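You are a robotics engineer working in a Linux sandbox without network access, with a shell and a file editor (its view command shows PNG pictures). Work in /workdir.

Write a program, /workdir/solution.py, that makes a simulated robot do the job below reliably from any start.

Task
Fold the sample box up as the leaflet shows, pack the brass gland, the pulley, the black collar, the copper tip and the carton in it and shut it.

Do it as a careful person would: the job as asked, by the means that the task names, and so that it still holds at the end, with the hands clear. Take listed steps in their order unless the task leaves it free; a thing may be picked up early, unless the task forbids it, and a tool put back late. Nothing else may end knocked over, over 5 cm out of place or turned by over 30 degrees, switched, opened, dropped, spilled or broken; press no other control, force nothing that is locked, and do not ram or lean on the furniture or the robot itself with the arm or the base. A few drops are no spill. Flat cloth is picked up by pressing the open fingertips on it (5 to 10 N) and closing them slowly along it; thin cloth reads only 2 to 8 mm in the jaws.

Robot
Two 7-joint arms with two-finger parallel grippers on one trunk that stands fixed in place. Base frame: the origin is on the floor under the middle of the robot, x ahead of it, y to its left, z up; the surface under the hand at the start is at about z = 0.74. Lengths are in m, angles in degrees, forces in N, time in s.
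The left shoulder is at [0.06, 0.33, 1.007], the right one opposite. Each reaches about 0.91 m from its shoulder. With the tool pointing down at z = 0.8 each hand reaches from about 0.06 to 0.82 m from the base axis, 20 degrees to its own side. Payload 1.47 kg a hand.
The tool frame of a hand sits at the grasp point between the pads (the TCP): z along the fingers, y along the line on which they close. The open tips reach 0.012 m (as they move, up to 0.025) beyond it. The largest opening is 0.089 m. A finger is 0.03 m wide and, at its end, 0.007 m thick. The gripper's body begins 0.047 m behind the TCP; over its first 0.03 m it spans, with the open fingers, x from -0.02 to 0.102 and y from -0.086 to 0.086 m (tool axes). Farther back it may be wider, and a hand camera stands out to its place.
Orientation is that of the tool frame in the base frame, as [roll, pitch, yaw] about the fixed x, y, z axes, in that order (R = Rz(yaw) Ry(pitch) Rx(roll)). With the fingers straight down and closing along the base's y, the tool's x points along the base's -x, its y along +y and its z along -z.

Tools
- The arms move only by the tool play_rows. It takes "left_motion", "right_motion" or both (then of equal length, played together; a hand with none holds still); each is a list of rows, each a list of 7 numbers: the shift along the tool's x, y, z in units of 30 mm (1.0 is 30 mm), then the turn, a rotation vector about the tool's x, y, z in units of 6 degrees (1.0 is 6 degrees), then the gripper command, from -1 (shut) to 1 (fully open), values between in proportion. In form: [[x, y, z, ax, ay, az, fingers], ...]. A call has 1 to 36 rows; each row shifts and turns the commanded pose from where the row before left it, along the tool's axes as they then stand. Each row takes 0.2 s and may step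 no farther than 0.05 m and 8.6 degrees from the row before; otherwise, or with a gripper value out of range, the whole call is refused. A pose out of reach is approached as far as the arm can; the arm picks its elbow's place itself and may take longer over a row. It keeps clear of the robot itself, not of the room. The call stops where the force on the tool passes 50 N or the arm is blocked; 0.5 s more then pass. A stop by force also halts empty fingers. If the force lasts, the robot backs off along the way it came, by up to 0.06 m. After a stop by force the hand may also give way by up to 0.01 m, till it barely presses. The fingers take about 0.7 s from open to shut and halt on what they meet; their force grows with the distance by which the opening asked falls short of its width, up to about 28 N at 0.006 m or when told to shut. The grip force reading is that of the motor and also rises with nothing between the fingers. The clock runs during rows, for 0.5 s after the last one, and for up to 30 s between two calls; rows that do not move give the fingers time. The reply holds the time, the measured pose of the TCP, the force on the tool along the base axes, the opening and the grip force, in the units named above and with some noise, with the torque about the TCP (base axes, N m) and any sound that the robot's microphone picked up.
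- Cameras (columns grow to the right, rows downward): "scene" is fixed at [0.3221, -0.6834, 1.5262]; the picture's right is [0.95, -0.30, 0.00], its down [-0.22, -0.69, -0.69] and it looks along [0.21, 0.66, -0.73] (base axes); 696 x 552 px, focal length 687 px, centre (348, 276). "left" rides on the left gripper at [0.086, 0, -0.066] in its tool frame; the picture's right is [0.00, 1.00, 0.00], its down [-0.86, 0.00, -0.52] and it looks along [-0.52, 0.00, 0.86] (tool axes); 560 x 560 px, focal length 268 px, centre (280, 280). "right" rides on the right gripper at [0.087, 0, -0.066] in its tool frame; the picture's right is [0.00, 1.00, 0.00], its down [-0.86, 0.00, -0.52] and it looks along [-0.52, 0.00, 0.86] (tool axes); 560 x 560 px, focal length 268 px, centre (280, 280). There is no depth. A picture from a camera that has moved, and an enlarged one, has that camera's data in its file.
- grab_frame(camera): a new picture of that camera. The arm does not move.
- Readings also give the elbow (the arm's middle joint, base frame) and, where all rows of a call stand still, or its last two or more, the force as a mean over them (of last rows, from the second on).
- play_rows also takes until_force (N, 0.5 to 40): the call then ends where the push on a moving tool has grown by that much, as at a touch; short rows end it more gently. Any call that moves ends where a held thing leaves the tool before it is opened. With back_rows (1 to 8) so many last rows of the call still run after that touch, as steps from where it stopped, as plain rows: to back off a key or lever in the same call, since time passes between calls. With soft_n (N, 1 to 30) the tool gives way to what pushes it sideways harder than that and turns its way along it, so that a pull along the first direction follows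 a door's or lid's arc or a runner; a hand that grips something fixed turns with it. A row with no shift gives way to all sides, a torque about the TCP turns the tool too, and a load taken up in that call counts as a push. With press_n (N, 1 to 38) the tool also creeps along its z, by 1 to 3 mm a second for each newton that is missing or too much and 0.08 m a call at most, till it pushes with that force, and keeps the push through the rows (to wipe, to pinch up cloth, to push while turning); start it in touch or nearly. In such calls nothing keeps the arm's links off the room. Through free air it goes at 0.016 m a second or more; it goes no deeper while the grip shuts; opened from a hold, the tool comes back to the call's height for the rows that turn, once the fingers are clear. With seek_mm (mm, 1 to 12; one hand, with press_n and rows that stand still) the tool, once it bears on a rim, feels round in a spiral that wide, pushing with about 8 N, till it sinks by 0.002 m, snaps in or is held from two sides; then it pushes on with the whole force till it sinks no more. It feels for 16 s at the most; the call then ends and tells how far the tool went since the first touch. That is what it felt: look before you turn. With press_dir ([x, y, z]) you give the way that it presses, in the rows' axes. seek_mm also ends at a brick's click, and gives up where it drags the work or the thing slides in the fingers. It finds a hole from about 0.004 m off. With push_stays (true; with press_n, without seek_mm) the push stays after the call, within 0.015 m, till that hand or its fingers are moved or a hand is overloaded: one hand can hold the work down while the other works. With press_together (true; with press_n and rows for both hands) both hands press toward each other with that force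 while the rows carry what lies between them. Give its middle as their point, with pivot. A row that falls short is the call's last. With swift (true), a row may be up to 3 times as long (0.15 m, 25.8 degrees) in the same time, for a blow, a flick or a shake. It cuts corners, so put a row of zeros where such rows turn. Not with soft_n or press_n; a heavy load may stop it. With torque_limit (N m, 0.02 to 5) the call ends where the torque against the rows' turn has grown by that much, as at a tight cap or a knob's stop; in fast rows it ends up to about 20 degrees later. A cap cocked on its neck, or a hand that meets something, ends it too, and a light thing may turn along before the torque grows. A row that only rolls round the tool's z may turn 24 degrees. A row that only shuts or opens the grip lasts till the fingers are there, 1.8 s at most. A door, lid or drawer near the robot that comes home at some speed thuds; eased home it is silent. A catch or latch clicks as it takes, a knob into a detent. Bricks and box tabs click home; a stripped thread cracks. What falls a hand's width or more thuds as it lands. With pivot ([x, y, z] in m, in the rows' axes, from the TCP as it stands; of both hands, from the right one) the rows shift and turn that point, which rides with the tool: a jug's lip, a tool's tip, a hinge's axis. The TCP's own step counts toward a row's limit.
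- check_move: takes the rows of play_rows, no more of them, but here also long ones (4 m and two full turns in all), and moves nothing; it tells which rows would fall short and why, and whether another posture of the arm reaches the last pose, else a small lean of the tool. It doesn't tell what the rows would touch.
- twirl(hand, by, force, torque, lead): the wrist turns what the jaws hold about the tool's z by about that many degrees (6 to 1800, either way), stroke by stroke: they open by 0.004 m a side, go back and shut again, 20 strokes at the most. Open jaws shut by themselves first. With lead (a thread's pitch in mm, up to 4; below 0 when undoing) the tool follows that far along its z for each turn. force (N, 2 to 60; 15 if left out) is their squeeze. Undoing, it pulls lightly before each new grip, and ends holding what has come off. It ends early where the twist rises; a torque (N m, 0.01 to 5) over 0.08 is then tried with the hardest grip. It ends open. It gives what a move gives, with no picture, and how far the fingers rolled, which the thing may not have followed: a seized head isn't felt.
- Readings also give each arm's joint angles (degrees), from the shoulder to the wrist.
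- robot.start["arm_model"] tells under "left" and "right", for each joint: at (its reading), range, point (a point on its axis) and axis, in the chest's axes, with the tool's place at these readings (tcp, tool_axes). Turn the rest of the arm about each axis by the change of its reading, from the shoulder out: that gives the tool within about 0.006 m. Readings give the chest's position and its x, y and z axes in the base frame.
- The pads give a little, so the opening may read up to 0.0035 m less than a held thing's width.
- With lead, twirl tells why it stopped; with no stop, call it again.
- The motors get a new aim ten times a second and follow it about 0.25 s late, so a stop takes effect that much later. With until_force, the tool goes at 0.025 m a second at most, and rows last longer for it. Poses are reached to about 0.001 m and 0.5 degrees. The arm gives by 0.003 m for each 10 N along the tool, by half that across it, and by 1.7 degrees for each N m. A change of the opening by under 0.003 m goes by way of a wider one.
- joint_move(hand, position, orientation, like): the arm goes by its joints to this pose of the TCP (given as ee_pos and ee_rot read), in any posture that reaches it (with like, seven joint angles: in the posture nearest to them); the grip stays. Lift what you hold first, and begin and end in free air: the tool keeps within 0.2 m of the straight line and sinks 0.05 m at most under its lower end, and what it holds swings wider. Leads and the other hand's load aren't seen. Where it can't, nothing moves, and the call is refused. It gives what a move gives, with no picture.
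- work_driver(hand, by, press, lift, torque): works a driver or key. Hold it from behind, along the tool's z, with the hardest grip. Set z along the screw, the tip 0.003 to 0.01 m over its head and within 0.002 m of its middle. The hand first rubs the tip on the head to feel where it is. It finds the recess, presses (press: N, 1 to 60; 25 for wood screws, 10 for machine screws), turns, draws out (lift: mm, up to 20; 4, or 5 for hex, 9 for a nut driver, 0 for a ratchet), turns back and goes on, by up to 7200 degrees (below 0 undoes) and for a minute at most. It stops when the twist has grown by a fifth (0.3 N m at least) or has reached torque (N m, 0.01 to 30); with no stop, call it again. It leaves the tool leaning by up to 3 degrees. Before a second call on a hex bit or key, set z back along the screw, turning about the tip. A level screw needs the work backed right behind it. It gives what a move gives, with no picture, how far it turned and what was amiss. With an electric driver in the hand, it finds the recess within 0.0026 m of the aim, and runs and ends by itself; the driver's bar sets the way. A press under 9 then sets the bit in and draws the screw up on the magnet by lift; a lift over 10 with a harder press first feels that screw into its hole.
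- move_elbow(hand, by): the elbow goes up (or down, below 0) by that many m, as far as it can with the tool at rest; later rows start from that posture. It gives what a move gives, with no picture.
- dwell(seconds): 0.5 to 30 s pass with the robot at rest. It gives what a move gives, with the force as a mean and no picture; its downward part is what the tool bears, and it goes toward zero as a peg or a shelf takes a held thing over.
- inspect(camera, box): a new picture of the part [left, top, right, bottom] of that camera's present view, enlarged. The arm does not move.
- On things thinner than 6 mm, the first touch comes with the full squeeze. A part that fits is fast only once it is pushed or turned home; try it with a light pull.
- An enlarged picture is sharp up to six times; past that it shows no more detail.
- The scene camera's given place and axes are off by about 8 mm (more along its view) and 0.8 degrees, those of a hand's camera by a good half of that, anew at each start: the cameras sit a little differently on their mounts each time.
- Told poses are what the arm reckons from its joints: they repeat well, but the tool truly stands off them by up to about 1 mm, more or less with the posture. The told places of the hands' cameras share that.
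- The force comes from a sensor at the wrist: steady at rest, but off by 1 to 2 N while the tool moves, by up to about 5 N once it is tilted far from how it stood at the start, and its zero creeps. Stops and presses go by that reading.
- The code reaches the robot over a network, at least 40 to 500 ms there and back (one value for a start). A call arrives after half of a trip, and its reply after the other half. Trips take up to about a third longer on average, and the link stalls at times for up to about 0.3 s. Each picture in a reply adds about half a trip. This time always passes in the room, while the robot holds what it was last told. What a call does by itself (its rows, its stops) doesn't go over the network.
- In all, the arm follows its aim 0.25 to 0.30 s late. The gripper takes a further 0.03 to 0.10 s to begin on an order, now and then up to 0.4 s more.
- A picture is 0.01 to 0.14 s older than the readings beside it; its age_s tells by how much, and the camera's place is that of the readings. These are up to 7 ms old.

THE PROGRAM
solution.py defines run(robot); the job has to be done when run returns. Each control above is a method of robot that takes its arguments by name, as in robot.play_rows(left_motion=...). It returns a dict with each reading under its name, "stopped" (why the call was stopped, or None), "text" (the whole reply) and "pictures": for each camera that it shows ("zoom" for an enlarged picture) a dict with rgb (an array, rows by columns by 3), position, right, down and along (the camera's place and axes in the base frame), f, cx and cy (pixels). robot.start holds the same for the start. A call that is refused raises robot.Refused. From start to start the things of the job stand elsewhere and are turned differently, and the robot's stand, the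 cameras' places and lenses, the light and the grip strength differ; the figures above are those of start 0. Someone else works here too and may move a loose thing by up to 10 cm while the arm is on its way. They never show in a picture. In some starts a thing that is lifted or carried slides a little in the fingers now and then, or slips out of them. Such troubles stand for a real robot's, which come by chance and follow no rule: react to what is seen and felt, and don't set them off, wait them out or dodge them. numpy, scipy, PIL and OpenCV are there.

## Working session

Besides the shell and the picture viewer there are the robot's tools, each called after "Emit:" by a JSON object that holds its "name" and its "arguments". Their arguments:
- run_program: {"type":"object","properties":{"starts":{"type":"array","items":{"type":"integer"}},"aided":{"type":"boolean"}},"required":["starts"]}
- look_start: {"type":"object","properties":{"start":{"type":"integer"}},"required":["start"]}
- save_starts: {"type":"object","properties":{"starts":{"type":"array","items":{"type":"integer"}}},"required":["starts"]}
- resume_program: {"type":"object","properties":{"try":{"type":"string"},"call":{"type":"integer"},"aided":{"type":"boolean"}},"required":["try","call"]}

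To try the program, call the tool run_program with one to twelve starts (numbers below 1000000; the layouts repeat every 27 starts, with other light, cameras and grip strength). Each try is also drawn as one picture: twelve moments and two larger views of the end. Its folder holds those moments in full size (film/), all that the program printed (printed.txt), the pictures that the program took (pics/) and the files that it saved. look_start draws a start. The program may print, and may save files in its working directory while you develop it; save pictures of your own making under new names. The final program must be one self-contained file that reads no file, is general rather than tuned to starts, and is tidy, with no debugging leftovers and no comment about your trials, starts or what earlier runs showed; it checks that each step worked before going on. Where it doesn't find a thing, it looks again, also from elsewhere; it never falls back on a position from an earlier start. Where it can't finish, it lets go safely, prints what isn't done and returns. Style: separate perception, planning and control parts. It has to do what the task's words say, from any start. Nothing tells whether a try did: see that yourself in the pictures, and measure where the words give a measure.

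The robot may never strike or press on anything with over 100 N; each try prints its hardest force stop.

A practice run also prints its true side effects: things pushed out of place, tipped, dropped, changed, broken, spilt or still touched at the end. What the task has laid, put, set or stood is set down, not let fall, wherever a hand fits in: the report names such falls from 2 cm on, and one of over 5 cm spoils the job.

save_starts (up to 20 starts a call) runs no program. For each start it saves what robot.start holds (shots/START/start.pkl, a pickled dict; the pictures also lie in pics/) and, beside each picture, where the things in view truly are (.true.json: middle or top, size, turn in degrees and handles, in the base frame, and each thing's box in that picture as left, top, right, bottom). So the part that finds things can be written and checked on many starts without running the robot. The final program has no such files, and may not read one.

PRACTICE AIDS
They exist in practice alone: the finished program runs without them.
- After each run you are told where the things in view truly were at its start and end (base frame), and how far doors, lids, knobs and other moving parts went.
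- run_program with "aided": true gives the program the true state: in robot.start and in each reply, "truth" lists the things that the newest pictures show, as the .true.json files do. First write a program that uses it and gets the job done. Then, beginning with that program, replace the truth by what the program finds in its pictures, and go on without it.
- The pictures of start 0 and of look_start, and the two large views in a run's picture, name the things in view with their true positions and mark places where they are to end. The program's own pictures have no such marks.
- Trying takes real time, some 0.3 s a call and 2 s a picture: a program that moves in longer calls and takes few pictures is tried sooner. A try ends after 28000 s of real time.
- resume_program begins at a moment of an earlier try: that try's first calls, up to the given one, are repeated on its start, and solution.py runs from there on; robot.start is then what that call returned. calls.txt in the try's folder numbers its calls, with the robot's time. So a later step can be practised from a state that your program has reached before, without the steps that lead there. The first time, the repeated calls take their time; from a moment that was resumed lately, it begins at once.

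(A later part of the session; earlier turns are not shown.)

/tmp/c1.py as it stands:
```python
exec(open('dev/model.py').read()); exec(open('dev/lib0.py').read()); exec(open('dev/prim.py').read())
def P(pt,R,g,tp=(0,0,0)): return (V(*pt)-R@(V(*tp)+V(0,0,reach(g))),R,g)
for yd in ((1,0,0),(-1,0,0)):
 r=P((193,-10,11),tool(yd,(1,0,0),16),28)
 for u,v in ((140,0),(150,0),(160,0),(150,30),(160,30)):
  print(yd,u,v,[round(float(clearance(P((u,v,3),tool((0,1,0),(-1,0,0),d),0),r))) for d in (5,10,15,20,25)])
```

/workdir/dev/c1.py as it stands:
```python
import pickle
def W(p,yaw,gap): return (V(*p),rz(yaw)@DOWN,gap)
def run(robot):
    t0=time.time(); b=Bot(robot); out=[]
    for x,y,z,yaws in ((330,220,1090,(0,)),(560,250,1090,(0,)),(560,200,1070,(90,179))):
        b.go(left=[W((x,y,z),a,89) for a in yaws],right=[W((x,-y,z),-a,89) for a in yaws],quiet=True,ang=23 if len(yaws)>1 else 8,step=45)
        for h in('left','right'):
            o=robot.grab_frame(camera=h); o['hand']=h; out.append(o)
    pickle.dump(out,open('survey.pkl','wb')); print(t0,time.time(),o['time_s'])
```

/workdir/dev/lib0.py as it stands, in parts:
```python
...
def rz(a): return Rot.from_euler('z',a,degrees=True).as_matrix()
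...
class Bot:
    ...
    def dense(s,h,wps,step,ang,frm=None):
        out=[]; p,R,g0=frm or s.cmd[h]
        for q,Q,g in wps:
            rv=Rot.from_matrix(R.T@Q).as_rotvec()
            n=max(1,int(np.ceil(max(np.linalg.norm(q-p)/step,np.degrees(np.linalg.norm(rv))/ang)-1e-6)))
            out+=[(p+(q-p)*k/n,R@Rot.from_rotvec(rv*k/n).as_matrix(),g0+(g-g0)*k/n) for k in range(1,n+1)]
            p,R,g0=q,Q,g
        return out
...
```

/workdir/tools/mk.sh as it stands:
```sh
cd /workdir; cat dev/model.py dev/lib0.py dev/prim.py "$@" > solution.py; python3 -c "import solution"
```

Emit:
{"name": "run_program", "arguments": {"starts": [0,1,2,3,4,5,6,7,8,9], "aided": true}}

```text
start 0: the program crashed; ended at 7 s after 7 calls; force stops 0; side effects: none; picture: runs/043_start0/film.png
truly, at the start (base frame, m): sample box middle [0.448, 0.136, 0.741], turned -84.0 degrees; brass gland middle [0.527, 0.443, 0.753], turned -139.0 degrees; sample box inside top [0.449, 0.137, 0.743], turned -84.0 degrees; pulley middle [0.398, 0.519, 0.75], turned -86.0 degrees; black collar middle [0.461, 0.326, 0.749], turned 138.0 degrees; copper tip middle [0.464, -0.158, 0.755], turned -115.0 degrees; carton middle [0.54, -0.308, 0.751], turned -103.0 degrees; sample box right front ear middle [0.366, 0.018, 0.741], turned to -0.0 degrees (shut 90.0, open 0.0); sample box right side middle [0.46, 0.028, 0.741], turned to 0.0 degrees (shut 90.0, open 0.0); sample box front wall middle [0.356, 0.126, 0.741], turned to -0.0 degrees (shut 90.0, open 0.0); sample box wall top middle [0.331, 0.124, 0.741], turned to -0.0 degrees (shut 90.0, open 0.0); sample box inner wall middle [0.305, 0.121, 0.741], turned to -0.0 degrees (shut 90.0, open 0.0); sample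 box right back ear middle [0.55, 0.038, 0.741], turned to 0.0 degrees (shut 90.0, open 0.0); sample box left side middle [0.436, 0.245, 0.741], turned to 0.0 degrees (shut 90.0, open 0.0); sample box left back ear middle [0.526, 0.255, 0.741], turned to 0.0 degrees (shut 90.0, open 0.0); sample box back wall middle [0.539, 0.146, 0.741], turned to -0.0 degrees (shut 90.0, open 0.0)
truly, at the end (base frame, m): sample box middle [0.448, 0.136, 0.741], turned -84.0 degrees; brass gland middle [0.527, 0.443, 0.753], turned -139.0 degrees; sample box inside top [0.449, 0.137, 0.743], turned -84.0 degrees; pulley middle [0.398, 0.519, 0.75], turned -86.0 degrees; black collar middle [0.461, 0.326, 0.749], turned 138.0 degrees; copper tip middle [0.464, -0.158, 0.755], turned -115.0 degrees; carton middle [0.54, -0.308, 0.751], turned -103.0 degrees; leaflet middle [0.78, -0.203, 0.873], turned -76.0 degrees; sample box left back ear middle [0.526, 0.255, 0.741], turned to 0.0 degrees (shut 90.0, open 0.0); sample box left lid wing middle [0.617, 0.254, 0.741], turned to 0.0 degrees (shut 90.0, open 0.0); sample box back wall middle [0.539, 0.146, 0.741], turned to -0.0 degrees (shut 90.0, open 0.0); sample box lid middle [0.625, 0.156, 0.741], turned to -0.0 degrees (shut 90.0, open 0.0); sample box left side middle [0.436, 0.245, 0.741], turned to 0.0 degrees (shut 90.0, open 0.0); sample box lid flap middle [0.706, 0.165, 0.741], turned to 0.0 degrees (shut 90.0, open 0.0); sample box right lid wing middle [0.638, 0.058, 0.741], turned to 0.0 degrees (shut 90.0, open 0.0); sample box right back ear middle [0.55, 0.038, 0.741], turned to 0.0 degrees (shut 90.0, open 0.0)
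truly, parts that move: sample box right front ear turns from 90 (shut) to 0 (open) degrees: -0 at the start, -0 to -0 on the way, -0 at the end; sample box right side turns from 90 (shut) to 0 (open) degrees: 0 at the start, 0 to 0 on the way, 0 at the end; sample box front wall turns from 90 (shut) to 0 (open) degrees: -0 at the start, -0 to -0 on the way, -0 at the end; sample box wall top turns from 90 (shut) to 0 (open) degrees: -0 at the start, -0 to -0 on the way, -0 at the end; sample box inner wall turns from 90 (shut) to 0 (open) degrees: -0 at the start, -0 to -0 on the way, -0 at the end; sample box right back ear turns from 90 (shut) to 0 (open) degrees: 0 at the start, 0 to 0 on the way, 0 at the end; sample box left side turns from 90 (shut) to 0 (open) degrees: 0 at the start, 0 to 0 on the way, 0 at the end; sample box left back ear turns from 90 (shut) to 0 (open) degrees: 0 at the start, 0 to 0 on the way, 0 at the end
Traceback (most recent call last):
  File "solution.py", line 242, in run
    b.go(left=[W((x,y,z),a,89) for a in yaws],right=[W((x,-y,z),-a,89) for a in yaws],quiet=True,ang=23 if len(yaws)>1 else 8,step=45)
    ~~~~^^^^^^^^^^^^^^^^^^^^^^^^^^^^^^^^^^^^^^^^^^^^^^^^^^^^^^^^^^^^^^^^^^^^^^^^^^^^^^^^^^^^^^^^^^^^^^^^^^^^^^^^^^^^^^^^^^^^^^^^^^^^^^
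  File "solution.py", line 107, in go
    o=s.upd(s.r.play_rows(**{h+'_motion':s.rows(h,w) for h,w in part.items()},**kw)); s.n+=1
            ~~~~~~~~~~~~~^^^^^^^^^^^^^^^^^^^^^^^^^^^^^^^^^^^^^^^^^^^^^^^^^^^^^^^^^^
Refused: row 1 steps farther than a row can; nothing moved

start 1: the program crashed; ended at 6 s after 7 calls; force stops 0; side effects: none; picture: runs/043_start1/film.png
truly, at the start (base frame, m): sample box middle [0.51, -0.099, 0.741], turned -90.0 degrees; brass gland middle [0.443, 0.336, 0.753], turned -175.0 degrees; sample box inside top [0.511, -0.099, 0.743], turned -90.0 degrees; pulley middle [0.676, 0.123, 0.75], turned 132.0 degrees; black collar middle [0.464, 0.218, 0.749], turned 91.0 degrees; copper tip middle [0.675, -0.295, 0.755], turned 127.0 degrees; carton middle [0.54, -0.379, 0.751], turned 135.0 degrees; sample box right front ear middle [0.416, -0.209, 0.741], turned to -0.0 degrees (shut 90.0, open 0.0); sample box front wall middle [0.418, -0.1, 0.741], turned to -0.0 degrees (shut 90.0, open 0.0); sample box right side middle [0.51, -0.208, 0.741], turned to 0.0 degrees (shut 90.0, open 0.0); sample box wall top middle [0.392, -0.1, 0.741], turned to -0.0 degrees (shut 90.0, open 0.0); sample box left front ear middle [0.415, 0.009, 0.741], turned to -0.0 degrees (shut 90.0, open 0.0); sample box inner wall middle [0.366, -0.1, 0.741], turned to 0.0 degrees (shut 90.0, open 0.0); sample box left side middle [0.509, 0.01, 0.741], turned to 0.0 degrees (shut 90.0, open 0.0); sample box right back ear middle [0.601, -0.208, 0.741], turned to 0.0 degrees (shut 90.0, open 0.0); sample box back wall middle [0.601, -0.099, 0.741], turned to -0.0 degrees (shut 90.0, open 0.0)
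truly, at the end (base frame, m): sample box middle [0.51, -0.099, 0.741], turned -90.0 degrees; brass gland middle [0.443, 0.336, 0.753], turned -175.0 degrees; sample box inside top [0.511, -0.099, 0.743], turned -90.0 degrees; pulley middle [0.676, 0.123, 0.75], turned 132.0 degrees; black collar middle [0.464, 0.218, 0.749], turned 91.0 degrees; copper tip middle [0.675, -0.295, 0.755], turned 127.0 degrees; carton middle [0.54, -0.379, 0.751], turned 135.0 degrees; sample box right back ear middle [0.601, -0.208, 0.741], turned to 0.0 degrees (shut 90.0, open 0.0); sample box right side middle [0.51, -0.208, 0.741], turned to 0.0 degrees (shut 90.0, open 0.0); sample box right lid wing middle [0.691, -0.198, 0.741], turned to 0.0 degrees (shut 90.0, open 0.0); sample box right front ear middle [0.416, -0.209, 0.741], turned to -0.0 degrees (shut 90.0, open 0.0); sample box back wall middle [0.601, -0.099, 0.741], turned to -0.0 degrees (shut 90.0, open 0.0); sample box lid middle [0.688, -0.099, 0.741], turned to -0.0 degrees (shut 90.0, open 0.0); sample box front wall middle [0.418, -0.1, 0.741], turned to -0.0 degrees (shut 90.0, open 0.0); sample box wall top middle [0.392, -0.1, 0.741], turned to -0.0 degrees (shut 90.0, open 0.0); sample box left back ear middle [0.6, 0.01, 0.741], turned to 0.0 degrees (shut 90.0, open 0.0)
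truly, parts that move: sample box right front ear turns from 90 (shut) to 0 (open) degrees: -0 at the start, -0 to -0 on the way, -0 at the end; sample box front wall turns from 90 (shut) to 0 (open) degrees: -0 at the start, -0 to -0 on the way, -0 at the end; sample box right side turns from 90 (shut) to 0 (open) degrees: 0 at the start, 0 to 0 on the way, 0 at the end; sample box wall top turns from 90 (shut) to 0 (open) degrees: -0 at the start, -0 to -0 on the way, -0 at the end; sample box left front ear turns from 90 (shut) to 0 (open) degrees: -0 at the start, -0 to -0 on the way, -0 at the end; sample box inner wall turns from 90 (shut) to 0 (open) degrees: 0 at the start, 0 to 0 on the way, 0 at the end; sample box left side turns from 90 (shut) to 0 (open) degrees: 0 at the start, 0 to 0 on the way, 0 at the end; sample box right back ear turns from 90 (shut) to 0 (open) degrees: 0 at the start, 0 to 0 on the way, 0 at the end
Traceback (most recent call last):
  File "solution.py", line 242, in run
    b.go(left=[W((x,y,z),a,89) for a in yaws],right=[W((x,-y,z),-a,89) for a in yaws],quiet=True,ang=23 if len(yaws)>1 else 8,step=45)
    ~~~~^^^^^^^^^^^^^^^^^^^^^^^^^^^^^^^^^^^^^^^^^^^^^^^^^^^^^^^^^^^^^^^^^^^^^^^^^^^^^^^^^^^^^^^^^^^^^^^^^^^^^^^^^^^^^^^^^^^^^^^^^^^^^^
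  File "solution.py", line 107, in go
    o=s.upd(s.r.play_rows(**{h+'_motion':s.rows(h,w) for h,w in part.items()},**kw)); s.n+=1
            ~~~~~~~~~~~~~^^^^^^^^^^^^^^^^^^^^^^^^^^^^^^^^^^^^^^^^^^^^^^^^^^^^^^^^^^
Refused: row 1 steps farther than a row can; nothing moved

start 2: the program crashed; ended at 5 s after 7 calls; force stops 0; side effects: none; picture: runs/043_start2/film.png
truly, at the start (base frame, m): sample box middle [0.517, 0.013, 0.741], turned -73.0 degrees; brass gland middle [0.287, 0.233, 0.753], turned -8.0 degrees; sample box inside top [0.518, 0.013, 0.743], turned -73.0 degrees; pulley middle [0.32, 0.313, 0.75], turned 102.0 degrees; black collar middle [0.419, 0.203, 0.749], turned -40.0 degrees; copper tip middle [0.546, -0.398, 0.755], turned -26.0 degrees; carton middle [0.326, -0.368, 0.751], turned 86.0 degrees; sample box right front ear middle [0.459, -0.119, 0.741], turned to -0.0 degrees (shut 90.0, open 0.0); sample box left side middle [0.484, 0.117, 0.741], turned to 0.0 degrees (shut 90.0, open 0.0); sample box left front ear middle [0.394, 0.089, 0.741], turned to -0.0 degrees (shut 90.0, open 0.0); sample box right side middle [0.549, -0.092, 0.741], turned to 0.0 degrees (shut 90.0, open 0.0); sample box inner wall middle [0.38, -0.029, 0.741], turned to 0.0 degrees (shut 90.0, open 0.0); sample box wall top middle [0.404, -0.022, 0.741], turned to -0.0 degrees (shut 90.0, open 0.0); sample box front wall middle [0.429, -0.014, 0.741], turned to -0.0 degrees (shut 90.0, open 0.0); sample box left back ear middle [0.572, 0.144, 0.741], turned to 0.0 degrees (shut 90.0, open 0.0); sample box right back ear middle [0.636, -0.065, 0.741], turned to 0.0 degrees (shut 90.0, open 0.0)
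truly, at the end (base frame, m): sample box middle [0.517, 0.013, 0.741], turned -73.0 degrees; brass gland middle [0.287, 0.233, 0.753], turned -8.0 degrees; sample box inside top [0.518, 0.013, 0.743], turned -73.0 degrees; pulley middle [0.32, 0.313, 0.75], turned 102.0 degrees; black collar middle [0.419, 0.203, 0.749], turned -40.0 degrees; copper tip middle [0.546, -0.398, 0.755], turned -26.0 degrees; carton middle [0.326, -0.368, 0.751], turned 86.0 degrees; leaflet middle [0.704, -0.418, 0.873], turned -91.0 degrees; sample box left back ear middle [0.572, 0.144, 0.741], turned to 0.0 degrees (shut 90.0, open 0.0); sample box left lid wing middle [0.66, 0.16, 0.741], turned to 0.0 degrees (shut 90.0, open 0.0); sample box left side middle [0.484, 0.117, 0.741], turned to 0.0 degrees (shut 90.0, open 0.0); sample box right side middle [0.549, -0.092, 0.741], turned to 0.0 degrees (shut 90.0, open 0.0); sample box right front ear middle [0.459, -0.119, 0.741], turned to -0.0 degrees (shut 90.0, open 0.0); sample box right back ear middle [0.636, -0.065, 0.741], turned to 0.0 degrees (shut 90.0, open 0.0); sample box back wall middle [0.604, 0.04, 0.741], turned to -0.0 degrees (shut 90.0, open 0.0); sample box lid middle [0.687, 0.065, 0.741], turned to -0.0 degrees (shut 90.0, open 0.0)
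truly, parts that move: sample box right front ear turns from 90 (shut) to 0 (open) degrees: -0 at the start, -0 to -0 on the way, -0 at the end; sample box left side turns from 90 (shut) to 0 (open) degrees: 0 at the start, 0 to 0 on the way, 0 at the end; sample box left front ear turns from 90 (shut) to 0 (open) degrees: -0 at the start, -0 to -0 on the way, -0 at the end; sample box right side turns from 90 (shut) to 0 (open) degrees: 0 at the start, 0 to 0 on the way, 0 at the end; sample box inner wall turns from 90 (shut) to 0 (open) degrees: 0 at the start, 0 to 0 on the way, 0 at the end; sample box wall top turns from 90 (shut) to 0 (open) degrees: -0 at the start, -0 to -0 on the way, -0 at the end; sample box front wall turns from 90 (shut) to 0 (open) degrees: -0 at the start, -0 to -0 on the way, -0 at the end; sample box left back ear turns from 90 (shut) to 0 (open) degrees: 0 at the start, 0 to 0 on the way, 0 at the end
Traceback (most recent call last):
  File "solution.py", line 242, in run
    b.go(left=[W((x,y,z),a,89) for a in yaws],right=[W((x,-y,z),-a,89) for a in yaws],quiet=True,ang=23 if len(yaws)>1 else 8,step=45)
    ~~~~^^^^^^^^^^^^^^^^^^^^^^^^^^^^^^^^^^^^^^^^^^^^^^^^^^^^^^^^^^^^^^^^^^^^^^^^^^^^^^^^^^^^^^^^^^^^^^^^^^^^^^^^^^^^^^^^^^^^^^^^^^^^^^
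  File "solution.py", line 107, in go
    o=s.upd(s.r.play_rows(**{h+'_motion':s.rows(h,w) for h,w in part.items()},**kw)); s.n+=1
            ~~~~~~~~~~~~~^^^^^^^^^^^^^^^^^^^^^^^^^^^^^^^^^^^^^^^^^^^^^^^^^^^^^^^^^^
Refused: row 1 steps farther than a row can; nothing moved

start 3: the program crashed; ended at 7 s after 7 calls; force stops 0; side effects: none; picture: runs/043_start3/film.png
truly, at the start (base frame, m): sample box middle [0.571, -0.009, 0.741], turned -44.0 degrees; brass gland middle [0.427, 0.153, 0.753], turned -115.0 degrees; sample box inside top [0.573, -0.008, 0.743], turned -44.0 degrees; pulley middle [0.57, 0.324, 0.75], turned -88.0 degrees; black collar middle [0.434, 0.267, 0.749], turned 167.0 degrees; copper tip middle [0.466, -0.241, 0.755], turned 148.0 degrees; carton middle [0.491, -0.382, 0.751], turned -104.0 degrees; sample box left lid wing middle [0.626, 0.19, 0.741], turned to 0.0 degrees (shut 90.0, open 0.0); sample box left back ear middle [0.557, 0.132, 0.741], turned to 0.0 degrees (shut 90.0, open 0.0); sample box inner wall middle [0.472, -0.112, 0.741], turned to 0.0 degrees (shut 90.0, open 0.0); sample box lid middle [0.695, 0.119, 0.741], turned to 0.0 degrees (shut 90.0, open 0.0); sample box lid flap middle [0.752, 0.178, 0.741], turned to 0.0 degrees (shut 90.0, open 0.0); sample box wall top middle [0.49, -0.094, 0.741], turned to -0.0 degrees (shut 90.0, open 0.0); sample box right front ear middle [0.584, -0.153, 0.741], turned to -0.0 degrees (shut 90.0, open 0.0); sample box front wall middle [0.508, -0.075, 0.741], turned to -0.0 degrees (shut 90.0, open 0.0); sample box back wall middle [0.635, 0.057, 0.741], turned to -0.0 degrees (shut 90.0, open 0.0)
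truly, at the end (base frame, m): sample box middle [0.571, -0.009, 0.741], turned -44.0 degrees; brass gland middle [0.427, 0.153, 0.753], turned -115.0 degrees; sample box inside top [0.573, -0.008, 0.743], turned -44.0 degrees; pulley middle [0.57, 0.324, 0.75], turned -88.0 degrees; black collar middle [0.434, 0.267, 0.749], turned 167.0 degrees; copper tip middle [0.466, -0.241, 0.755], turned 148.0 degrees; carton middle [0.491, -0.382, 0.751], turned -104.0 degrees; sample box left lid wing middle [0.626, 0.19, 0.741], turned to 0.0 degrees (shut 90.0, open 0.0); sample box right front ear middle [0.584, -0.153, 0.741], turned to -0.0 degrees (shut 90.0, open 0.0); sample box left back ear middle [0.557, 0.132, 0.741], turned to 0.0 degrees (shut 90.0, open 0.0); sample box inner wall middle [0.472, -0.112, 0.741], turned to 0.0 degrees (shut 90.0, open 0.0); leaflet middle [0.801, -0.398, 0.873], turned -81.0 degrees; sample box wall top middle [0.49, -0.094, 0.741], turned to -0.0 degrees (shut 90.0, open 0.0); sample box front wall middle [0.508, -0.075, 0.741], turned to -0.0 degrees (shut 90.0, open 0.0); sample box right side middle [0.65, -0.085, 0.741], turned to 0.0 degrees (shut 90.0, open 0.0); sample box lid middle [0.695, 0.119, 0.741], turned to 0.0 degrees (shut 90.0, open 0.0)
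truly, parts that move: sample box left lid wing turns from 90 (shut) to 0 (open) degrees: 0 at the start, 0 to 0 on the way, 0 at the end; sample box left back ear turns from 90 (shut) to 0 (open) degrees: 0 at the start, 0 to 0 on the way, 0 at the end; sample box inner wall turns from 90 (shut) to 0 (open) degrees: 0 at the start, 0 to 0 on the way, 0 at the end; sample box lid turns from 90 (shut) to 0 (open) degrees: 0 at the start, 0 to 0 on the way, 0 at the end; sample box lid flap turns from 90 (shut) to 0 (open) degrees: 0 at the start, 0 to 0 on the way, 0 at the end; sample box wall top turns from 90 (shut) to 0 (open) degrees: -0 at the start, -0 to -0 on the way, -0 at the end; sample box right front ear turns from 90 (shut) to 0 (open) degrees: -0 at the start, -0 to -0 on the way, -0 at the end; sample box front wall turns from 90 (shut) to 0 (open) degrees: -0 at the start, -0 to -0 on the way, -0 at the end
Traceback (most recent call last):
  File "solution.py", line 242, in run
    b.go(left=[W((x,y,z),a,89) for a in yaws],right=[W((x,-y,z),-a,89) for a in yaws],quiet=True,ang=23 if len(yaws)>1 else 8,step=45)
    ~~~~^^^^^^^^^^^^^^^^^^^^^^^^^^^^^^^^^^^^^^^^^^^^^^^^^^^^^^^^^^^^^^^^^^^^^^^^^^^^^^^^^^^^^^^^^^^^^^^^^^^^^^^^^^^^^^^^^^^^^^^^^^^^^^
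  File "solution.py", line 107, in go
    o=s.upd(s.r.play_rows(**{h+'_motion':s.rows(h,w) for h,w in part.items()},**kw)); s.n+=1
            ~~~~~~~~~~~~~^^^^^^^^^^^^^^^^^^^^^^^^^^^^^^^^^^^^^^^^^^^^^^^^^^^^^^^^^^
Refused: row 1 steps farther than a row can; nothing moved

start 4: the program crashed; ended at 5 s after 7 calls; force stops 0; side effects: none; picture: runs/043_start4/film.png
truly, at the start (base frame, m): sample box middle [0.53, -0.056, 0.741], turned -99.0 degrees; brass gland middle [0.538, 0.11, 0.753], turned -124.0 degrees; sample box inside top [0.532, -0.056, 0.743], turned -99.0 degrees; pulley middle [0.399, 0.075, 0.75], turned -109.0 degrees; black collar middle [0.574, 0.18, 0.749], turned -24.0 degrees; copper tip middle [0.633, -0.357, 0.755], turned -161.0 degrees; carton middle [0.491, -0.388, 0.751], turned 17.0 degrees; sample box left front ear middle [0.454, 0.066, 0.741], turned to -0.0 degrees (shut 90.0, open 0.0); sample box left side middle [0.547, 0.052, 0.741], turned to 0.0 degrees (shut 90.0, open 0.0); sample box front wall middle [0.44, -0.042, 0.741], turned to -0.0 degrees (shut 90.0, open 0.0); sample box wall top middle [0.414, -0.038, 0.741], turned to -0.0 degrees (shut 90.0, open 0.0); sample box inner wall middle [0.389, -0.034, 0.741], turned to 0.0 degrees (shut 90.0, open 0.0); sample box right side middle [0.513, -0.164, 0.741], turned to 0.0 degrees (shut 90.0, open 0.0); sample box right back ear middle [0.604, -0.178, 0.741], turned to 0.0 degrees (shut 90.0, open 0.0); sample box right front ear middle [0.42, -0.149, 0.741], turned to -0.0 degrees (shut 90.0, open 0.0); sample box left back ear middle [0.637, 0.037, 0.741], turned to 0.0 degrees (shut 90.0, open 0.0)
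truly, at the end (base frame, m): sample box middle [0.53, -0.056, 0.741], turned -99.0 degrees; brass gland middle [0.538, 0.11, 0.753], turned -124.0 degrees; sample box inside top [0.532, -0.056, 0.743], turned -99.0 degrees; pulley middle [0.399, 0.075, 0.75], turned -109.0 degrees; black collar middle [0.574, 0.18, 0.749], turned -24.0 degrees; copper tip middle [0.633, -0.357, 0.755], turned -161.0 degrees; carton middle [0.491, -0.388, 0.751], turned 17.0 degrees; sample box right back ear middle [0.604, -0.178, 0.741], turned to 0.0 degrees (shut 90.0, open 0.0); sample box right side middle [0.513, -0.164, 0.741], turned to 0.0 degrees (shut 90.0, open 0.0); sample box right lid wing middle [0.694, -0.182, 0.741], turned to 0.0 degrees (shut 90.0, open 0.0); sample box right front ear middle [0.42, -0.149, 0.741], turned to -0.0 degrees (shut 90.0, open 0.0); sample box back wall middle [0.621, -0.07, 0.741], turned to -0.0 degrees (shut 90.0, open 0.0); sample box left side middle [0.547, 0.052, 0.741], turned to 0.0 degrees (shut 90.0, open 0.0); sample box left front ear middle [0.454, 0.066, 0.741], turned to -0.0 degrees (shut 90.0, open 0.0); sample box lid middle [0.706, -0.084, 0.741], turned to -0.0 degrees (shut 90.0, open 0.0); sample box left back ear middle [0.637, 0.037, 0.741], turned to 0.0 degrees (shut 90.0, open 0.0)
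truly, parts that move: sample box left front ear turns from 90 (shut) to 0 (open) degrees: -0 at the start, -0 to -0 on the way, -0 at the end; sample box left side turns from 90 (shut) to 0 (open) degrees: 0 at the start, 0 to 0 on the way, 0 at the end; sample box front wall turns from 90 (shut) to 0 (open) degrees: -0 at the start, -0 to -0 on the way, -0 at the end; sample box wall top turns from 90 (shut) to 0 (open) degrees: -0 at the start, -0 to -0 on the way, -0 at the end; sample box inner wall turns from 90 (shut) to 0 (open) degrees: 0 at the start, 0 to 0 on the way, 0 at the end; sample box right side turns from 90 (shut) to 0 (open) degrees: 0 at the start, 0 to 0 on the way, 0 at the end; sample box right back ear turns from 90 (shut) to 0 (open) degrees: 0 at the start, 0 to 0 on the way, 0 at the end; sample box right front ear turns from 90 (shut) to 0 (open) degrees: -0 at the start, -0 to -0 on the way, -0 at the end
Traceback (most recent call last):
  File "solution.py", line 242, in run
    b.go(left=[W((x,y,z),a,89) for a in yaws],right=[W((x,-y,z),-a,89) for a in yaws],quiet=True,ang=23 if len(yaws)>1 else 8,step=45)
    ~~~~^^^^^^^^^^^^^^^^^^^^^^^^^^^^^^^^^^^^^^^^^^^^^^^^^^^^^^^^^^^^^^^^^^^^^^^^^^^^^^^^^^^^^^^^^^^^^^^^^^^^^^^^^^^^^^^^^^^^^^^^^^^^^^
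  File "solution.py", line 107, in go
    o=s.upd(s.r.play_rows(**{h+'_motion':s.rows(h,w) for h,w in part.items()},**kw)); s.n+=1
            ~~~~~~~~~~~~~^^^^^^^^^^^^^^^^^^^^^^^^^^^^^^^^^^^^^^^^^^^^^^^^^^^^^^^^^^
Refused: row 1 steps farther than a row can; nothing moved

start 5: the program crashed; ended at 5 s after 7 calls; force stops 0; side effects: none; picture: runs/043_start5/film.png
truly, at the start (base frame, m): sample box middle [0.537, 0.089, 0.741], turned -72.0 degrees; brass gland middle [0.499, 0.387, 0.753], turned -128.0 degrees; sample box inside top [0.538, 0.09, 0.743], turned -72.0 degrees; pulley middle [0.597, 0.345, 0.75], turned 88.0 degrees; black collar middle [0.52, 0.469, 0.749], turned -164.0 degrees; copper tip middle [0.587, -0.172, 0.755], turned 105.0 degrees; carton middle [0.523, -0.134, 0.751], turned -107.0 degrees; sample box right front ear middle [0.481, -0.044, 0.741], turned to -0.0 degrees (shut 90.0, open 0.0); sample box right side middle [0.57, -0.014, 0.741], turned to 0.0 degrees (shut 90.0, open 0.0); sample box wall top middle [0.425, 0.053, 0.741], turned to -0.0 degrees (shut 90.0, open 0.0); sample box inner wall middle [0.401, 0.045, 0.741], turned to 0.0 degrees (shut 90.0, open 0.0); sample box front wall middle [0.449, 0.061, 0.741], turned to -0.0 degrees (shut 90.0, open 0.0); sample box left front ear middle [0.413, 0.164, 0.741], turned to -0.0 degrees (shut 90.0, open 0.0); sample box left side middle [0.503, 0.193, 0.741], turned to 0.0 degrees (shut 90.0, open 0.0); sample box right back ear middle [0.657, 0.014, 0.741], turned to 0.0 degrees (shut 90.0, open 0.0); sample box left back ear middle [0.589, 0.221, 0.741], turned to 0.0 degrees (shut 90.0, open 0.0)
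truly, at the end (base frame, m): sample box middle [0.537, 0.089, 0.741], turned -72.0 degrees; brass gland middle [0.499, 0.387, 0.753], turned -128.0 degrees; sample box inside top [0.538, 0.09, 0.743], turned -72.0 degrees; pulley middle [0.597, 0.345, 0.75], turned 88.0 degrees; black collar middle [0.52, 0.469, 0.749], turned -164.0 degrees; copper tip middle [0.587, -0.172, 0.755], turned 105.0 degrees; carton middle [0.523, -0.134, 0.751], turned -107.0 degrees; sample box left back ear middle [0.589, 0.221, 0.741], turned to 0.0 degrees (shut 90.0, open 0.0); sample box left side middle [0.503, 0.193, 0.741], turned to 0.0 degrees (shut 90.0, open 0.0); sample box left lid wing middle [0.678, 0.239, 0.741], turned to 0.0 degrees (shut 90.0, open 0.0); sample box back wall middle [0.624, 0.118, 0.741], turned to -0.0 degrees (shut 90.0, open 0.0); sample box left front ear middle [0.413, 0.164, 0.741], turned to -0.0 degrees (shut 90.0, open 0.0); leaflet middle [0.847, -0.299, 0.873], turned -94.0 degrees; sample box lid middle [0.706, 0.145, 0.741], turned to 0.0 degrees (shut 90.0, open 0.0); sample box front wall middle [0.449, 0.061, 0.741], turned to -0.0 degrees (shut 90.0, open 0.0); sample box right front ear middle [0.481, -0.044, 0.741], turned to -0.0 degrees (shut 90.0, open 0.0)
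truly, parts that move: sample box right front ear turns from 90 (shut) to 0 (open) degrees: -0 at the start, -0 to -0 on the way, -0 at the end; sample box right side turns from 90 (shut) to 0 (open) degrees: 0 at the start, 0 to 0 on the way, 0 at the end; sample box wall top turns from 90 (shut) to 0 (open) degrees: -0 at the start, -0 to -0 on the way, -0 at the end; sample box inner wall turns from 90 (shut) to 0 (open) degrees: 0 at the start, 0 to 0 on the way, 0 at the end; sample box front wall turns from 90 (shut) to 0 (open) degrees: -0 at the start, -0 to -0 on the way, -0 at the end; sample box left front ear turns from 90 (shut) to 0 (open) degrees: -0 at the start, -0 to -0 on the way, -0 at the end; sample box left side turns from 90 (shut) to 0 (open) degrees: 0 at the start, 0 to 0 on the way, 0 at the end; sample box right back ear turns from 90 (shut) to 0 (open) degrees: 0 at the start, 0 to 0 on the way, 0 at the end
Traceback (most recent call last):
  File "solution.py", line 242, in run
    b.go(left=[W((x,y,z),a,89) for a in yaws],right=[W((x,-y,z),-a,89) for a in yaws],quiet=True,ang=23 if len(yaws)>1 else 8,step=45)
    ~~~~^^^^^^^^^^^^^^^^^^^^^^^^^^^^^^^^^^^^^^^^^^^^^^^^^^^^^^^^^^^^^^^^^^^^^^^^^^^^^^^^^^^^^^^^^^^^^^^^^^^^^^^^^^^^^^^^^^^^^^^^^^^^^^
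  File "solution.py", line 107, in go
    o=s.upd(s.r.play_rows(**{h+'_motion':s.rows(h,w) for h,w in part.items()},**kw)); s.n+=1
            ~~~~~~~~~~~~~^^^^^^^^^^^^^^^^^^^^^^^^^^^^^^^^^^^^^^^^^^^^^^^^^^^^^^^^^^
Refused: row 1 steps farther than a row can; nothing moved

start 6: the program crashed; ended at 6 s after 7 calls; force stops 0; side effects: none; picture: runs/043_start6/film.png
truly, at the start (base frame, m): sample box middle [0.576, 0.095, 0.741], turned -116.0 degrees; brass gland middle [0.592, 0.48, 0.753], turned 116.0 degrees; sample box inside top [0.577, 0.094, 0.743], turned -116.0 degrees; pulley middle [0.667, 0.413, 0.75], turned 156.0 degrees; black collar middle [0.51, 0.449, 0.749], turned 164.0 degrees; copper tip middle [0.617, -0.111, 0.755], turned 107.0 degrees; carton middle [0.53, -0.196, 0.751], turned -13.0 degrees; sample box right side middle [0.528, -0.004, 0.741], turned to 0.0 degrees (shut 90.0, open 0.0); sample box right front ear middle [0.443, 0.037, 0.741], turned to -0.0 degrees (shut 90.0, open 0.0); sample box right back ear middle [0.611, -0.043, 0.741], turned to 0.0 degrees (shut 90.0, open 0.0); sample box front wall middle [0.493, 0.135, 0.741], turned to -0.0 degrees (shut 90.0, open 0.0); sample box wall top middle [0.47, 0.146, 0.741], turned to -0.0 degrees (shut 90.0, open 0.0); sample box left front ear middle [0.538, 0.234, 0.741], turned to -0.0 degrees (shut 90.0, open 0.0); sample box inner wall middle [0.447, 0.157, 0.741], turned to 0.0 degrees (shut 90.0, open 0.0); sample box back wall middle [0.658, 0.055, 0.741], turned to -0.0 degrees (shut 90.0, open 0.0); sample box right lid wing middle [0.696, -0.073, 0.741], turned to 0.0 degrees (shut 90.0, open 0.0)
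truly, at the end (base frame, m): sample box middle [0.576, 0.095, 0.741], turned -116.0 degrees; brass gland middle [0.592, 0.48, 0.753], turned 116.0 degrees; sample box inside top [0.577, 0.094, 0.743], turned -116.0 degrees; pulley middle [0.667, 0.413, 0.75], turned 156.0 degrees; black collar middle [0.51, 0.449, 0.749], turned 164.0 degrees; copper tip middle [0.617, -0.111, 0.755], turned 107.0 degrees; carton middle [0.53, -0.196, 0.751], turned -13.0 degrees; sample box left front ear middle [0.538, 0.234, 0.741], turned to -0.0 degrees (shut 90.0, open 0.0); sample box left side middle [0.623, 0.193, 0.741], turned to 0.0 degrees (shut 90.0, open 0.0); sample box front wall middle [0.493, 0.135, 0.741], turned to -0.0 degrees (shut 90.0, open 0.0); sample box wall top middle [0.47, 0.146, 0.741], turned to -0.0 degrees (shut 90.0, open 0.0); sample box inner wall middle [0.447, 0.157, 0.741], turned to 0.0 degrees (shut 90.0, open 0.0); sample box left back ear middle [0.705, 0.154, 0.741], turned to 0.0 degrees (shut 90.0, open 0.0); sample box right back ear middle [0.611, -0.043, 0.741], turned to 0.0 degrees (shut 90.0, open 0.0); sample box back wall middle [0.658, 0.055, 0.741], turned to -0.0 degrees (shut 90.0, open 0.0); sample box right lid wing middle [0.696, -0.073, 0.741], turned to 0.0 degrees (shut 90.0, open 0.0)
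truly, parts that move: sample box right side turns from 90 (shut) to 0 (open) degrees: 0 at the start, 0 to 0 on the way, 0 at the end; sample box right front ear turns from 90 (shut) to 0 (open) degrees: -0 at the start, -0 to -0 on the way, -0 at the end; sample box right back ear turns from 90 (shut) to 0 (open) degrees: 0 at the start, 0 to 0 on the way, 0 at the end; sample box front wall turns from 90 (shut) to 0 (open) degrees: -0 at the start, -0 to -0 on the way, -0 at the end; sample box wall top turns from 90 (shut) to 0 (open) degrees: -0 at the start, -0 to -0 on the way, -0 at the end; sample box left front ear turns from 90 (shut) to 0 (open) degrees: -0 at the start, -0 to -0 on the way, -0 at the end; sample box inner wall turns from 90 (shut) to 0 (open) degrees: 0 at the start, 0 to 0 on the way, 0 at the end; sample box back wall turns from 90 (shut) to 0 (open) degrees: -0 at the start, -0 to -0 on the way, -0 at the end
Traceback (most recent call last):
  File "solution.py", line 242, in run
    b.go(left=[W((x,y,z),a,89) for a in yaws],right=[W((x,-y,z),-a,89) for a in yaws],quiet=True,ang=23 if len(yaws)>1 else 8,step=45)
    ~~~~^^^^^^^^^^^^^^^^^^^^^^^^^^^^^^^^^^^^^^^^^^^^^^^^^^^^^^^^^^^^^^^^^^^^^^^^^^^^^^^^^^^^^^^^^^^^^^^^^^^^^^^^^^^^^^^^^^^^^^^^^^^^^^
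  File "solution.py", line 107, in go
    o=s.upd(s.r.play_rows(**{h+'_motion':s.rows(h,w) for h,w in part.items()},**kw)); s.n+=1
            ~~~~~~~~~~~~~^^^^^^^^^^^^^^^^^^^^^^^^^^^^^^^^^^^^^^^^^^^^^^^^^^^^^^^^^^
Refused: row 1 steps farther than a row can; nothing moved

start 7: the program crashed; ended at 6 s after 7 calls; force stops 0; side effects: none; picture: runs/043_start7/film.png
truly, at the start (base frame, m): sample box middle [0.469, -0.138, 0.741], turned -81.0 degrees; brass gland middle [0.486, 0.208, 0.753], turned -9.0 degrees; sample box inside top [0.471, -0.138, 0.743], turned -81.0 degrees; pulley middle [0.34, 0.101, 0.75], turned 164.0 degrees; black collar middle [0.608, 0.232, 0.749], turned -159.0 degrees; copper tip middle [0.669, -0.291, 0.755], turned -52.0 degrees; carton middle [0.428, -0.314, 0.751], turned 112.0 degrees; sample box right side middle [0.486, -0.246, 0.741], turned to 0.0 degrees (shut 90.0, open 0.0); sample box right back ear middle [0.576, -0.232, 0.741], turned to 0.0 degrees (shut 90.0, open 0.0); sample box left side middle [0.452, -0.03, 0.741], turned to 0.0 degrees (shut 90.0, open 0.0); sample box right front ear middle [0.393, -0.26, 0.741], turned to -0.0 degrees (shut 90.0, open 0.0); sample box left back ear middle [0.543, -0.017, 0.741], turned to 0.0 degrees (shut 90.0, open 0.0); sample box right lid wing middle [0.663, -0.208, 0.741], turned to 0.0 degrees (shut 90.0, open 0.0); sample box left front ear middle [0.359, -0.045, 0.741], turned to -0.0 degrees (shut 90.0, open 0.0); sample box back wall middle [0.56, -0.124, 0.741], turned to -0.0 degrees (shut 90.0, open 0.0); sample box left lid wing middle [0.633, -0.013, 0.741], turned to 0.0 degrees (shut 90.0, open 0.0)
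truly, at the end (base frame, m): sample box middle [0.469, -0.138, 0.741], turned -81.0 degrees; brass gland middle [0.486, 0.208, 0.753], turned -9.0 degrees; sample box inside top [0.471, -0.138, 0.743], turned -81.0 degrees; pulley middle [0.34, 0.101, 0.75], turned 164.0 degrees; black collar middle [0.608, 0.232, 0.749], turned -159.0 degrees; copper tip middle [0.669, -0.291, 0.755], turned -52.0 degrees; carton middle [0.428, -0.314, 0.751], turned 112.0 degrees; sample box right back ear middle [0.576, -0.232, 0.741], turned to 0.0 degrees (shut 90.0, open 0.0); sample box right side middle [0.486, -0.246, 0.741], turned to 0.0 degrees (shut 90.0, open 0.0); sample box right lid wing middle [0.663, -0.208, 0.741], turned to 0.0 degrees (shut 90.0, open 0.0); sample box back wall middle [0.56, -0.124, 0.741], turned to -0.0 degrees (shut 90.0, open 0.0); sample box lid middle [0.645, -0.111, 0.741], turned to -0.0 degrees (shut 90.0, open 0.0); sample box right front ear middle [0.393, -0.26, 0.741], turned to -0.0 degrees (shut 90.0, open 0.0); sample box front wall middle [0.379, -0.152, 0.741], turned to -0.0 degrees (shut 90.0, open 0.0); sample box lid flap middle [0.726, -0.098, 0.741], turned to 0.0 degrees (shut 90.0, open 0.0); sample box wall top middle [0.353, -0.156, 0.741], turned to -0.0 degrees (shut 90.0, open 0.0)
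truly, parts that move: sample box right side turns from 90 (shut) to 0 (open) degrees: 0 at the start, 0 to 0 on the way, 0 at the end; sample box right back ear turns from 90 (shut) to 0 (open) degrees: 0 at the start, 0 to 0 on the way, 0 at the end; sample box left side turns from 90 (shut) to 0 (open) degrees: 0 at the start, 0 to 0 on the way, 0 at the end; sample box right front ear turns from 90 (shut) to 0 (open) degrees: -0 at the start, -0 to -0 on the way, -0 at the end; sample box left back ear turns from 90 (shut) to 0 (open) degrees: 0 at the start, 0 to 0 on the way, 0 at the end; sample box right lid wing turns from 90 (shut) to 0 (open) degrees: 0 at the start, 0 to 0 on the way, 0 at the end; sample box left front ear turns from 90 (shut) to 0 (open) degrees: -0 at the start, -0 to -0 on the way, -0 at the end; sample box back wall turns from 90 (shut) to 0 (open) degrees: -0 at the start, -0 to -0 on the way, -0 at the end
Traceback (most recent call last):
  File "solution.py", line 242, in run
    b.go(left=[W((x,y,z),a,89) for a in yaws],right=[W((x,-y,z),-a,89) for a in yaws],quiet=True,ang=23 if len(yaws)>1 else 8,step=45)
    ~~~~^^^^^^^^^^^^^^^^^^^^^^^^^^^^^^^^^^^^^^^^^^^^^^^^^^^^^^^^^^^^^^^^^^^^^^^^^^^^^^^^^^^^^^^^^^^^^^^^^^^^^^^^^^^^^^^^^^^^^^^^^^^^^^
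  File "solution.py", line 107, in go
    o=s.upd(s.r.play_rows(**{h+'_motion':s.rows(h,w) for h,w in part.items()},**kw)); s.n+=1
            ~~~~~~~~~~~~~^^^^^^^^^^^^^^^^^^^^^^^^^^^^^^^^^^^^^^^^^^^^^^^^^^^^^^^^^^
Refused: row 1 steps farther than a row can; nothing moved

start 8: the program crashed; ended at 5 s after 7 calls; force stops 0; side effects: none; picture: runs/043_start8/film.png
truly, at the start (base frame, m): sample box middle [0.499, -0.075, 0.741], turned -72.0 degrees; brass gland middle [0.608, 0.189, 0.753], turned -46.0 degrees; sample box inside top [0.501, -0.074, 0.743], turned -72.0 degrees; pulley middle [0.719, 0.24, 0.75], turned -64.0 degrees; black collar middle [0.434, 0.157, 0.749], turned 171.0 degrees; copper tip middle [0.562, -0.314, 0.755], turned 97.0 degrees; carton middle [0.704, -0.203, 0.751], turned -93.0 degrees; sample box right side middle [0.534, -0.178, 0.741], turned to 0.0 degrees (shut 90.0, open 0.0); sample box left side middle [0.465, 0.029, 0.741], turned to 0.0 degrees (shut 90.0, open 0.0); sample box right front ear middle [0.444, -0.208, 0.741], turned to -0.0 degrees (shut 90.0, open 0.0); sample box left back ear middle [0.551, 0.058, 0.741], turned to 0.0 degrees (shut 90.0, open 0.0); sample box right back ear middle [0.62, -0.149, 0.741], turned to 0.0 degrees (shut 90.0, open 0.0); sample box left front ear middle [0.375, -0.001, 0.741], turned to -0.0 degrees (shut 90.0, open 0.0); sample box left lid wing middle [0.64, 0.076, 0.741], turned to 0.0 degrees (shut 90.0, open 0.0); sample box right lid wing middle [0.702, -0.111, 0.741], turned to 0.0 degrees (shut 90.0, open 0.0); sample box front wall middle [0.412, -0.103, 0.741], turned to -0.0 degrees (shut 90.0, open 0.0)
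truly, at the end (base frame, m): sample box middle [0.499, -0.075, 0.741], turned -72.0 degrees; brass gland middle [0.608, 0.189, 0.753], turned -46.0 degrees; sample box inside top [0.501, -0.074, 0.743], turned -72.0 degrees; pulley middle [0.719, 0.24, 0.75], turned -64.0 degrees; black collar middle [0.434, 0.157, 0.749], turned 171.0 degrees; copper tip middle [0.562, -0.314, 0.755], turned 97.0 degrees; carton middle [0.704, -0.203, 0.751], turned -93.0 degrees; sample box right side middle [0.534, -0.178, 0.741], turned to 0.0 degrees (shut 90.0, open 0.0); sample box right back ear middle [0.62, -0.149, 0.741], turned to 0.0 degrees (shut 90.0, open 0.0); sample box right front ear middle [0.444, -0.208, 0.741], turned to -0.0 degrees (shut 90.0, open 0.0); sample box left lid wing middle [0.64, 0.076, 0.741], turned to 0.0 degrees (shut 90.0, open 0.0); sample box left back ear middle [0.551, 0.058, 0.741], turned to 0.0 degrees (shut 90.0, open 0.0); sample box right lid wing middle [0.702, -0.111, 0.741], turned to 0.0 degrees (shut 90.0, open 0.0); sample box back wall middle [0.586, -0.046, 0.741], turned to -0.0 degrees (shut 90.0, open 0.0); sample box front wall middle [0.412, -0.103, 0.741], turned to -0.0 degrees (shut 90.0, open 0.0); sample box wall top middle [0.387, -0.112, 0.741], turned to -0.0 degrees (shut 90.0, open 0.0)
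truly, parts that move: sample box right side turns from 90 (shut) to 0 (open) degrees: 0 at the start, 0 to 0 on the way, 0 at the end; sample box left side turns from 90 (shut) to 0 (open) degrees: 0 at the start, 0 to 0 on the way, 0 at the end; sample box right front ear turns from 90 (shut) to 0 (open) degrees: -0 at the start, -0 to -0 on the way, -0 at the end; sample box left back ear turns from 90 (shut) to 0 (open) degrees: 0 at the start, 0 to 0 on the way, 0 at the end; sample box right back ear turns from 90 (shut) to 0 (open) degrees: 0 at the start, 0 to 0 on the way, 0 at the end; sample box left front ear turns from 90 (shut) to 0 (open) degrees: -0 at the start, -0 to -0 on the way, -0 at the end; sample box left lid wing turns from 90 (shut) to 0 (open) degrees: 0 at the start, 0 to 0 on the way, 0 at the end; sample box right lid wing turns from 90 (shut) to 0 (open) degrees: 0 at the start, 0 to 0 on the way, 0 at the end
Traceback (most recent call last):
  File "solution.py", line 242, in run
    b.go(left=[W((x,y,z),a,89) for a in yaws],right=[W((x,-y,z),-a,89) for a in yaws],quiet=True,ang=23 if len(yaws)>1 else 8,step=45)
    ~~~~^^^^^^^^^^^^^^^^^^^^^^^^^^^^^^^^^^^^^^^^^^^^^^^^^^^^^^^^^^^^^^^^^^^^^^^^^^^^^^^^^^^^^^^^^^^^^^^^^^^^^^^^^^^^^^^^^^^^^^^^^^^^^^
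  File "solution.py", line 107, in go
    o=s.upd(s.r.play_rows(**{h+'_motion':s.rows(h,w) for h,w in part.items()},**kw)); s.n+=1
            ~~~~~~~~~~~~~^^^^^^^^^^^^^^^^^^^^^^^^^^^^^^^^^^^^^^^^^^^^^^^^^^^^^^^^^^
Refused: row 1 steps farther than a row can; nothing moved

start 9: the program crashed; ended at 6 s after 7 calls; force stops 0; side effects: none; picture: runs/043_start9/film.png
truly, at the start (base frame, m): sample box middle [0.595, 0.017, 0.741], turned -58.0 degrees; brass gland middle [0.461, 0.175, 0.753], turned -93.0 degrees; sample box inside top [0.596, 0.018, 0.743], turned -58.0 degrees; pulley middle [0.309, 0.086, 0.75], turned 33.0 degrees; black collar middle [0.554, 0.241, 0.749], turned 77.0 degrees; copper tip middle [0.448, -0.405, 0.755], turned -139.0 degrees; carton middle [0.343, -0.214, 0.751], turned 59.0 degrees; sample box left side middle [0.537, 0.109, 0.741], turned to 0.0 degrees (shut 90.0, open 0.0); sample box left back ear middle [0.615, 0.157, 0.741], turned to 0.0 degrees (shut 90.0, open 0.0); sample box left front ear middle [0.457, 0.059, 0.741], turned to -0.0 degrees (shut 90.0, open 0.0); sample box left lid wing middle [0.696, 0.197, 0.741], turned to 0.0 degrees (shut 90.0, open 0.0); sample box back wall middle [0.673, 0.065, 0.741], turned to -0.0 degrees (shut 90.0, open 0.0); sample box lid middle [0.746, 0.111, 0.741], turned to 0.0 degrees (shut 90.0, open 0.0); sample box front wall middle [0.517, -0.032, 0.741], turned to -0.0 degrees (shut 90.0, open 0.0); sample box inner wall middle [0.474, -0.059, 0.741], turned to 0.0 degrees (shut 90.0, open 0.0); sample box wall top middle [0.495, -0.046, 0.741], turned to -0.0 degrees (shut 90.0, open 0.0)
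truly, at the end (base frame, m): sample box middle [0.595, 0.017, 0.741], turned -58.0 degrees; brass gland middle [0.461, 0.175, 0.753], turned -93.0 degrees; sample box inside top [0.596, 0.018, 0.743], turned -58.0 degrees; pulley middle [0.309, 0.086, 0.75], turned 33.0 degrees; black collar middle [0.554, 0.241, 0.749], turned 77.0 degrees; copper tip middle [0.448, -0.405, 0.755], turned -139.0 degrees; carton middle [0.343, -0.214, 0.751], turned 59.0 degrees; sample box left back ear middle [0.615, 0.157, 0.741], turned to 0.0 degrees (shut 90.0, open 0.0); sample box right front ear middle [0.573, -0.126, 0.741], turned to -0.0 degrees (shut 90.0, open 0.0); sample box left side middle [0.537, 0.109, 0.741], turned to 0.0 degrees (shut 90.0, open 0.0); sample box left lid wing middle [0.696, 0.197, 0.741], turned to 0.0 degrees (shut 90.0, open 0.0); leaflet middle [0.774, -0.421, 0.873], turned -83.0 degrees; sample box right side middle [0.653, -0.076, 0.741], turned to 0.0 degrees (shut 90.0, open 0.0); sample box inner wall middle [0.474, -0.059, 0.741], turned to 0.0 degrees (shut 90.0, open 0.0); sample box wall top middle [0.495, -0.046, 0.741], turned to -0.0 degrees (shut 90.0, open 0.0); sample box left front ear middle [0.457, 0.059, 0.741], turned to -0.0 degrees (shut 90.0, open 0.0)
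truly, parts that move: sample box left side turns from 90 (shut) to 0 (open) degrees: 0 at the start, 0 to 0 on the way, 0 at the end; sample box left back ear turns from 90 (shut) to 0 (open) degrees: 0 at the start, 0 to 0 on the way, 0 at the end; sample box left front ear turns from 90 (shut) to 0 (open) degrees: -0 at the start, -0 to -0 on the way, -0 at the end; sample box left lid wing turns from 90 (shut) to 0 (open) degrees: 0 at the start, 0 to 0 on the way, 0 at the end; sample box back wall turns from 90 (shut) to 0 (open) degrees: -0 at the start, -0 to -0 on the way, -0 at the end; sample box lid turns from 90 (shut) to 0 (open) degrees: 0 at the start, 0 to 0 on the way, 0 at the end; sample box front wall turns from 90 (shut) to 0 (open) degrees: -0 at the start, -0 to -0 on the way, -0 at the end; sample box inner wall turns from 90 (shut) to 0 (open) degrees: 0 at the start, 0 to 0 on the way, 0 at the end
Traceback (most recent call last):
  File "solution.py", line 242, in run
    b.go(left=[W((x,y,z),a,89) for a in yaws],right=[W((x,-y,z),-a,89) for a in yaws],quiet=True,ang=23 if len(yaws)>1 else 8,step=45)
    ~~~~^^^^^^^^^^^^^^^^^^^^^^^^^^^^^^^^^^^^^^^^^^^^^^^^^^^^^^^^^^^^^^^^^^^^^^^^^^^^^^^^^^^^^^^^^^^^^^^^^^^^^^^^^^^^^^^^^^^^^^^^^^^^^^
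  File "solution.py", line 107, in go
    o=s.upd(s.r.play_rows(**{h+'_motion':s.rows(h,w) for h,w in part.items()},**kw)); s.n+=1
            ~~~~~~~~~~~~~^^^^^^^^^^^^^^^^^^^^^^^^^^^^^^^^^^^^^^^^^^^^^^^^^^^^^^^^^^
Refused: row 1 steps farther than a row can; nothing moved
```

```bash
cd /workdir; for i in 0 1 2 3 4 5 6 7 8 9; do stat -c '%n %w %y' runs/043_start$i/calls.txt runs/043_start$i/film.png| awk '{printf "%s %s %s  ", $1,substr($3,1,8),substr($6,1,8)}'; echo; done; sed -i 's/((330,220,1090,(0,)),(560,250,1090,(0,)),(560,200,1070,(90,179)))/((330,220,1090,(0,)),(560,230,1080,(0,)),(560,230,1080,(90,179)))/' dev/c1.py; python3 - <<'E'
s=open('/workdir/dev/lib0.py').read()
s=s.replace("""            n=max(1,int(np.ceil(max(np.linalg.norm(q-p)/step,np.degrees(np.linalg.norm(rv))/ang)-1e-6)))
""","""            if ang>8.5:
                if np.linalg.norm(q-p)>1e-6 or np.linalg.norm(rv[:2])>1e-6:
                    Q0=Q@rz(-np.degrees(rv[2])); out+=s.dense(h,[(q,Q0,g)],step,8,(p,R,g0)); p,R,g0=q,Q0,g; rv=Rot.from_matrix(R.T@Q).as_rotvec()
            n=max(1,int(np.ceil(max(np.linalg.norm(q-p)/step,np.degrees(np.linalg.norm(rv))/ang)-1e-6)))
""")
open('/workdir/dev/lib0.py','w').write(s)
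E
sh tools/mk.sh dev/c1.py
```

```text
runs/043_start0/calls.txt 22:08:42 00:00:00  runs/043_start0/film.png 22:08:42 00:00:00  
runs/043_start1/calls.txt 22:08:42 00:00:00  runs/043_start1/film.png 22:08:42 00:00:00  
runs/043_start2/calls.txt 22:08:40 00:00:00  runs/043_start2/film.png 22:08:40 00:00:00  
runs/043_start3/calls.txt 22:09:02 00:00:00  runs/043_start3/film.png 22:09:02 00:00:00  
runs/043_start4/calls.txt 22:09:21 00:00:00  runs/043_start4/film.png 22:09:21 00:00:00  
runs/043_start5/calls.txt 22:09:00 00:00:00  runs/043_start5/film.png 22:09:00 00:00:00  
runs/043_start6/calls.txt 22:09:00 00:00:00  runs/043_start6/film.png 22:09:00 00:00:00  
runs/043_start7/calls.txt 22:08:41 00:00:00  runs/043_start7/film.png 22:08:41 00:00:00  
runs/043_start8/calls.txt 22:08:58 00:00:00  runs/043_start8/film.png 22:08:58 00:00:00  
runs/043_start9/calls.txt 22:09:19 00:00:00  runs/043_start9/film.png 22:09:19 00:00:00  
```

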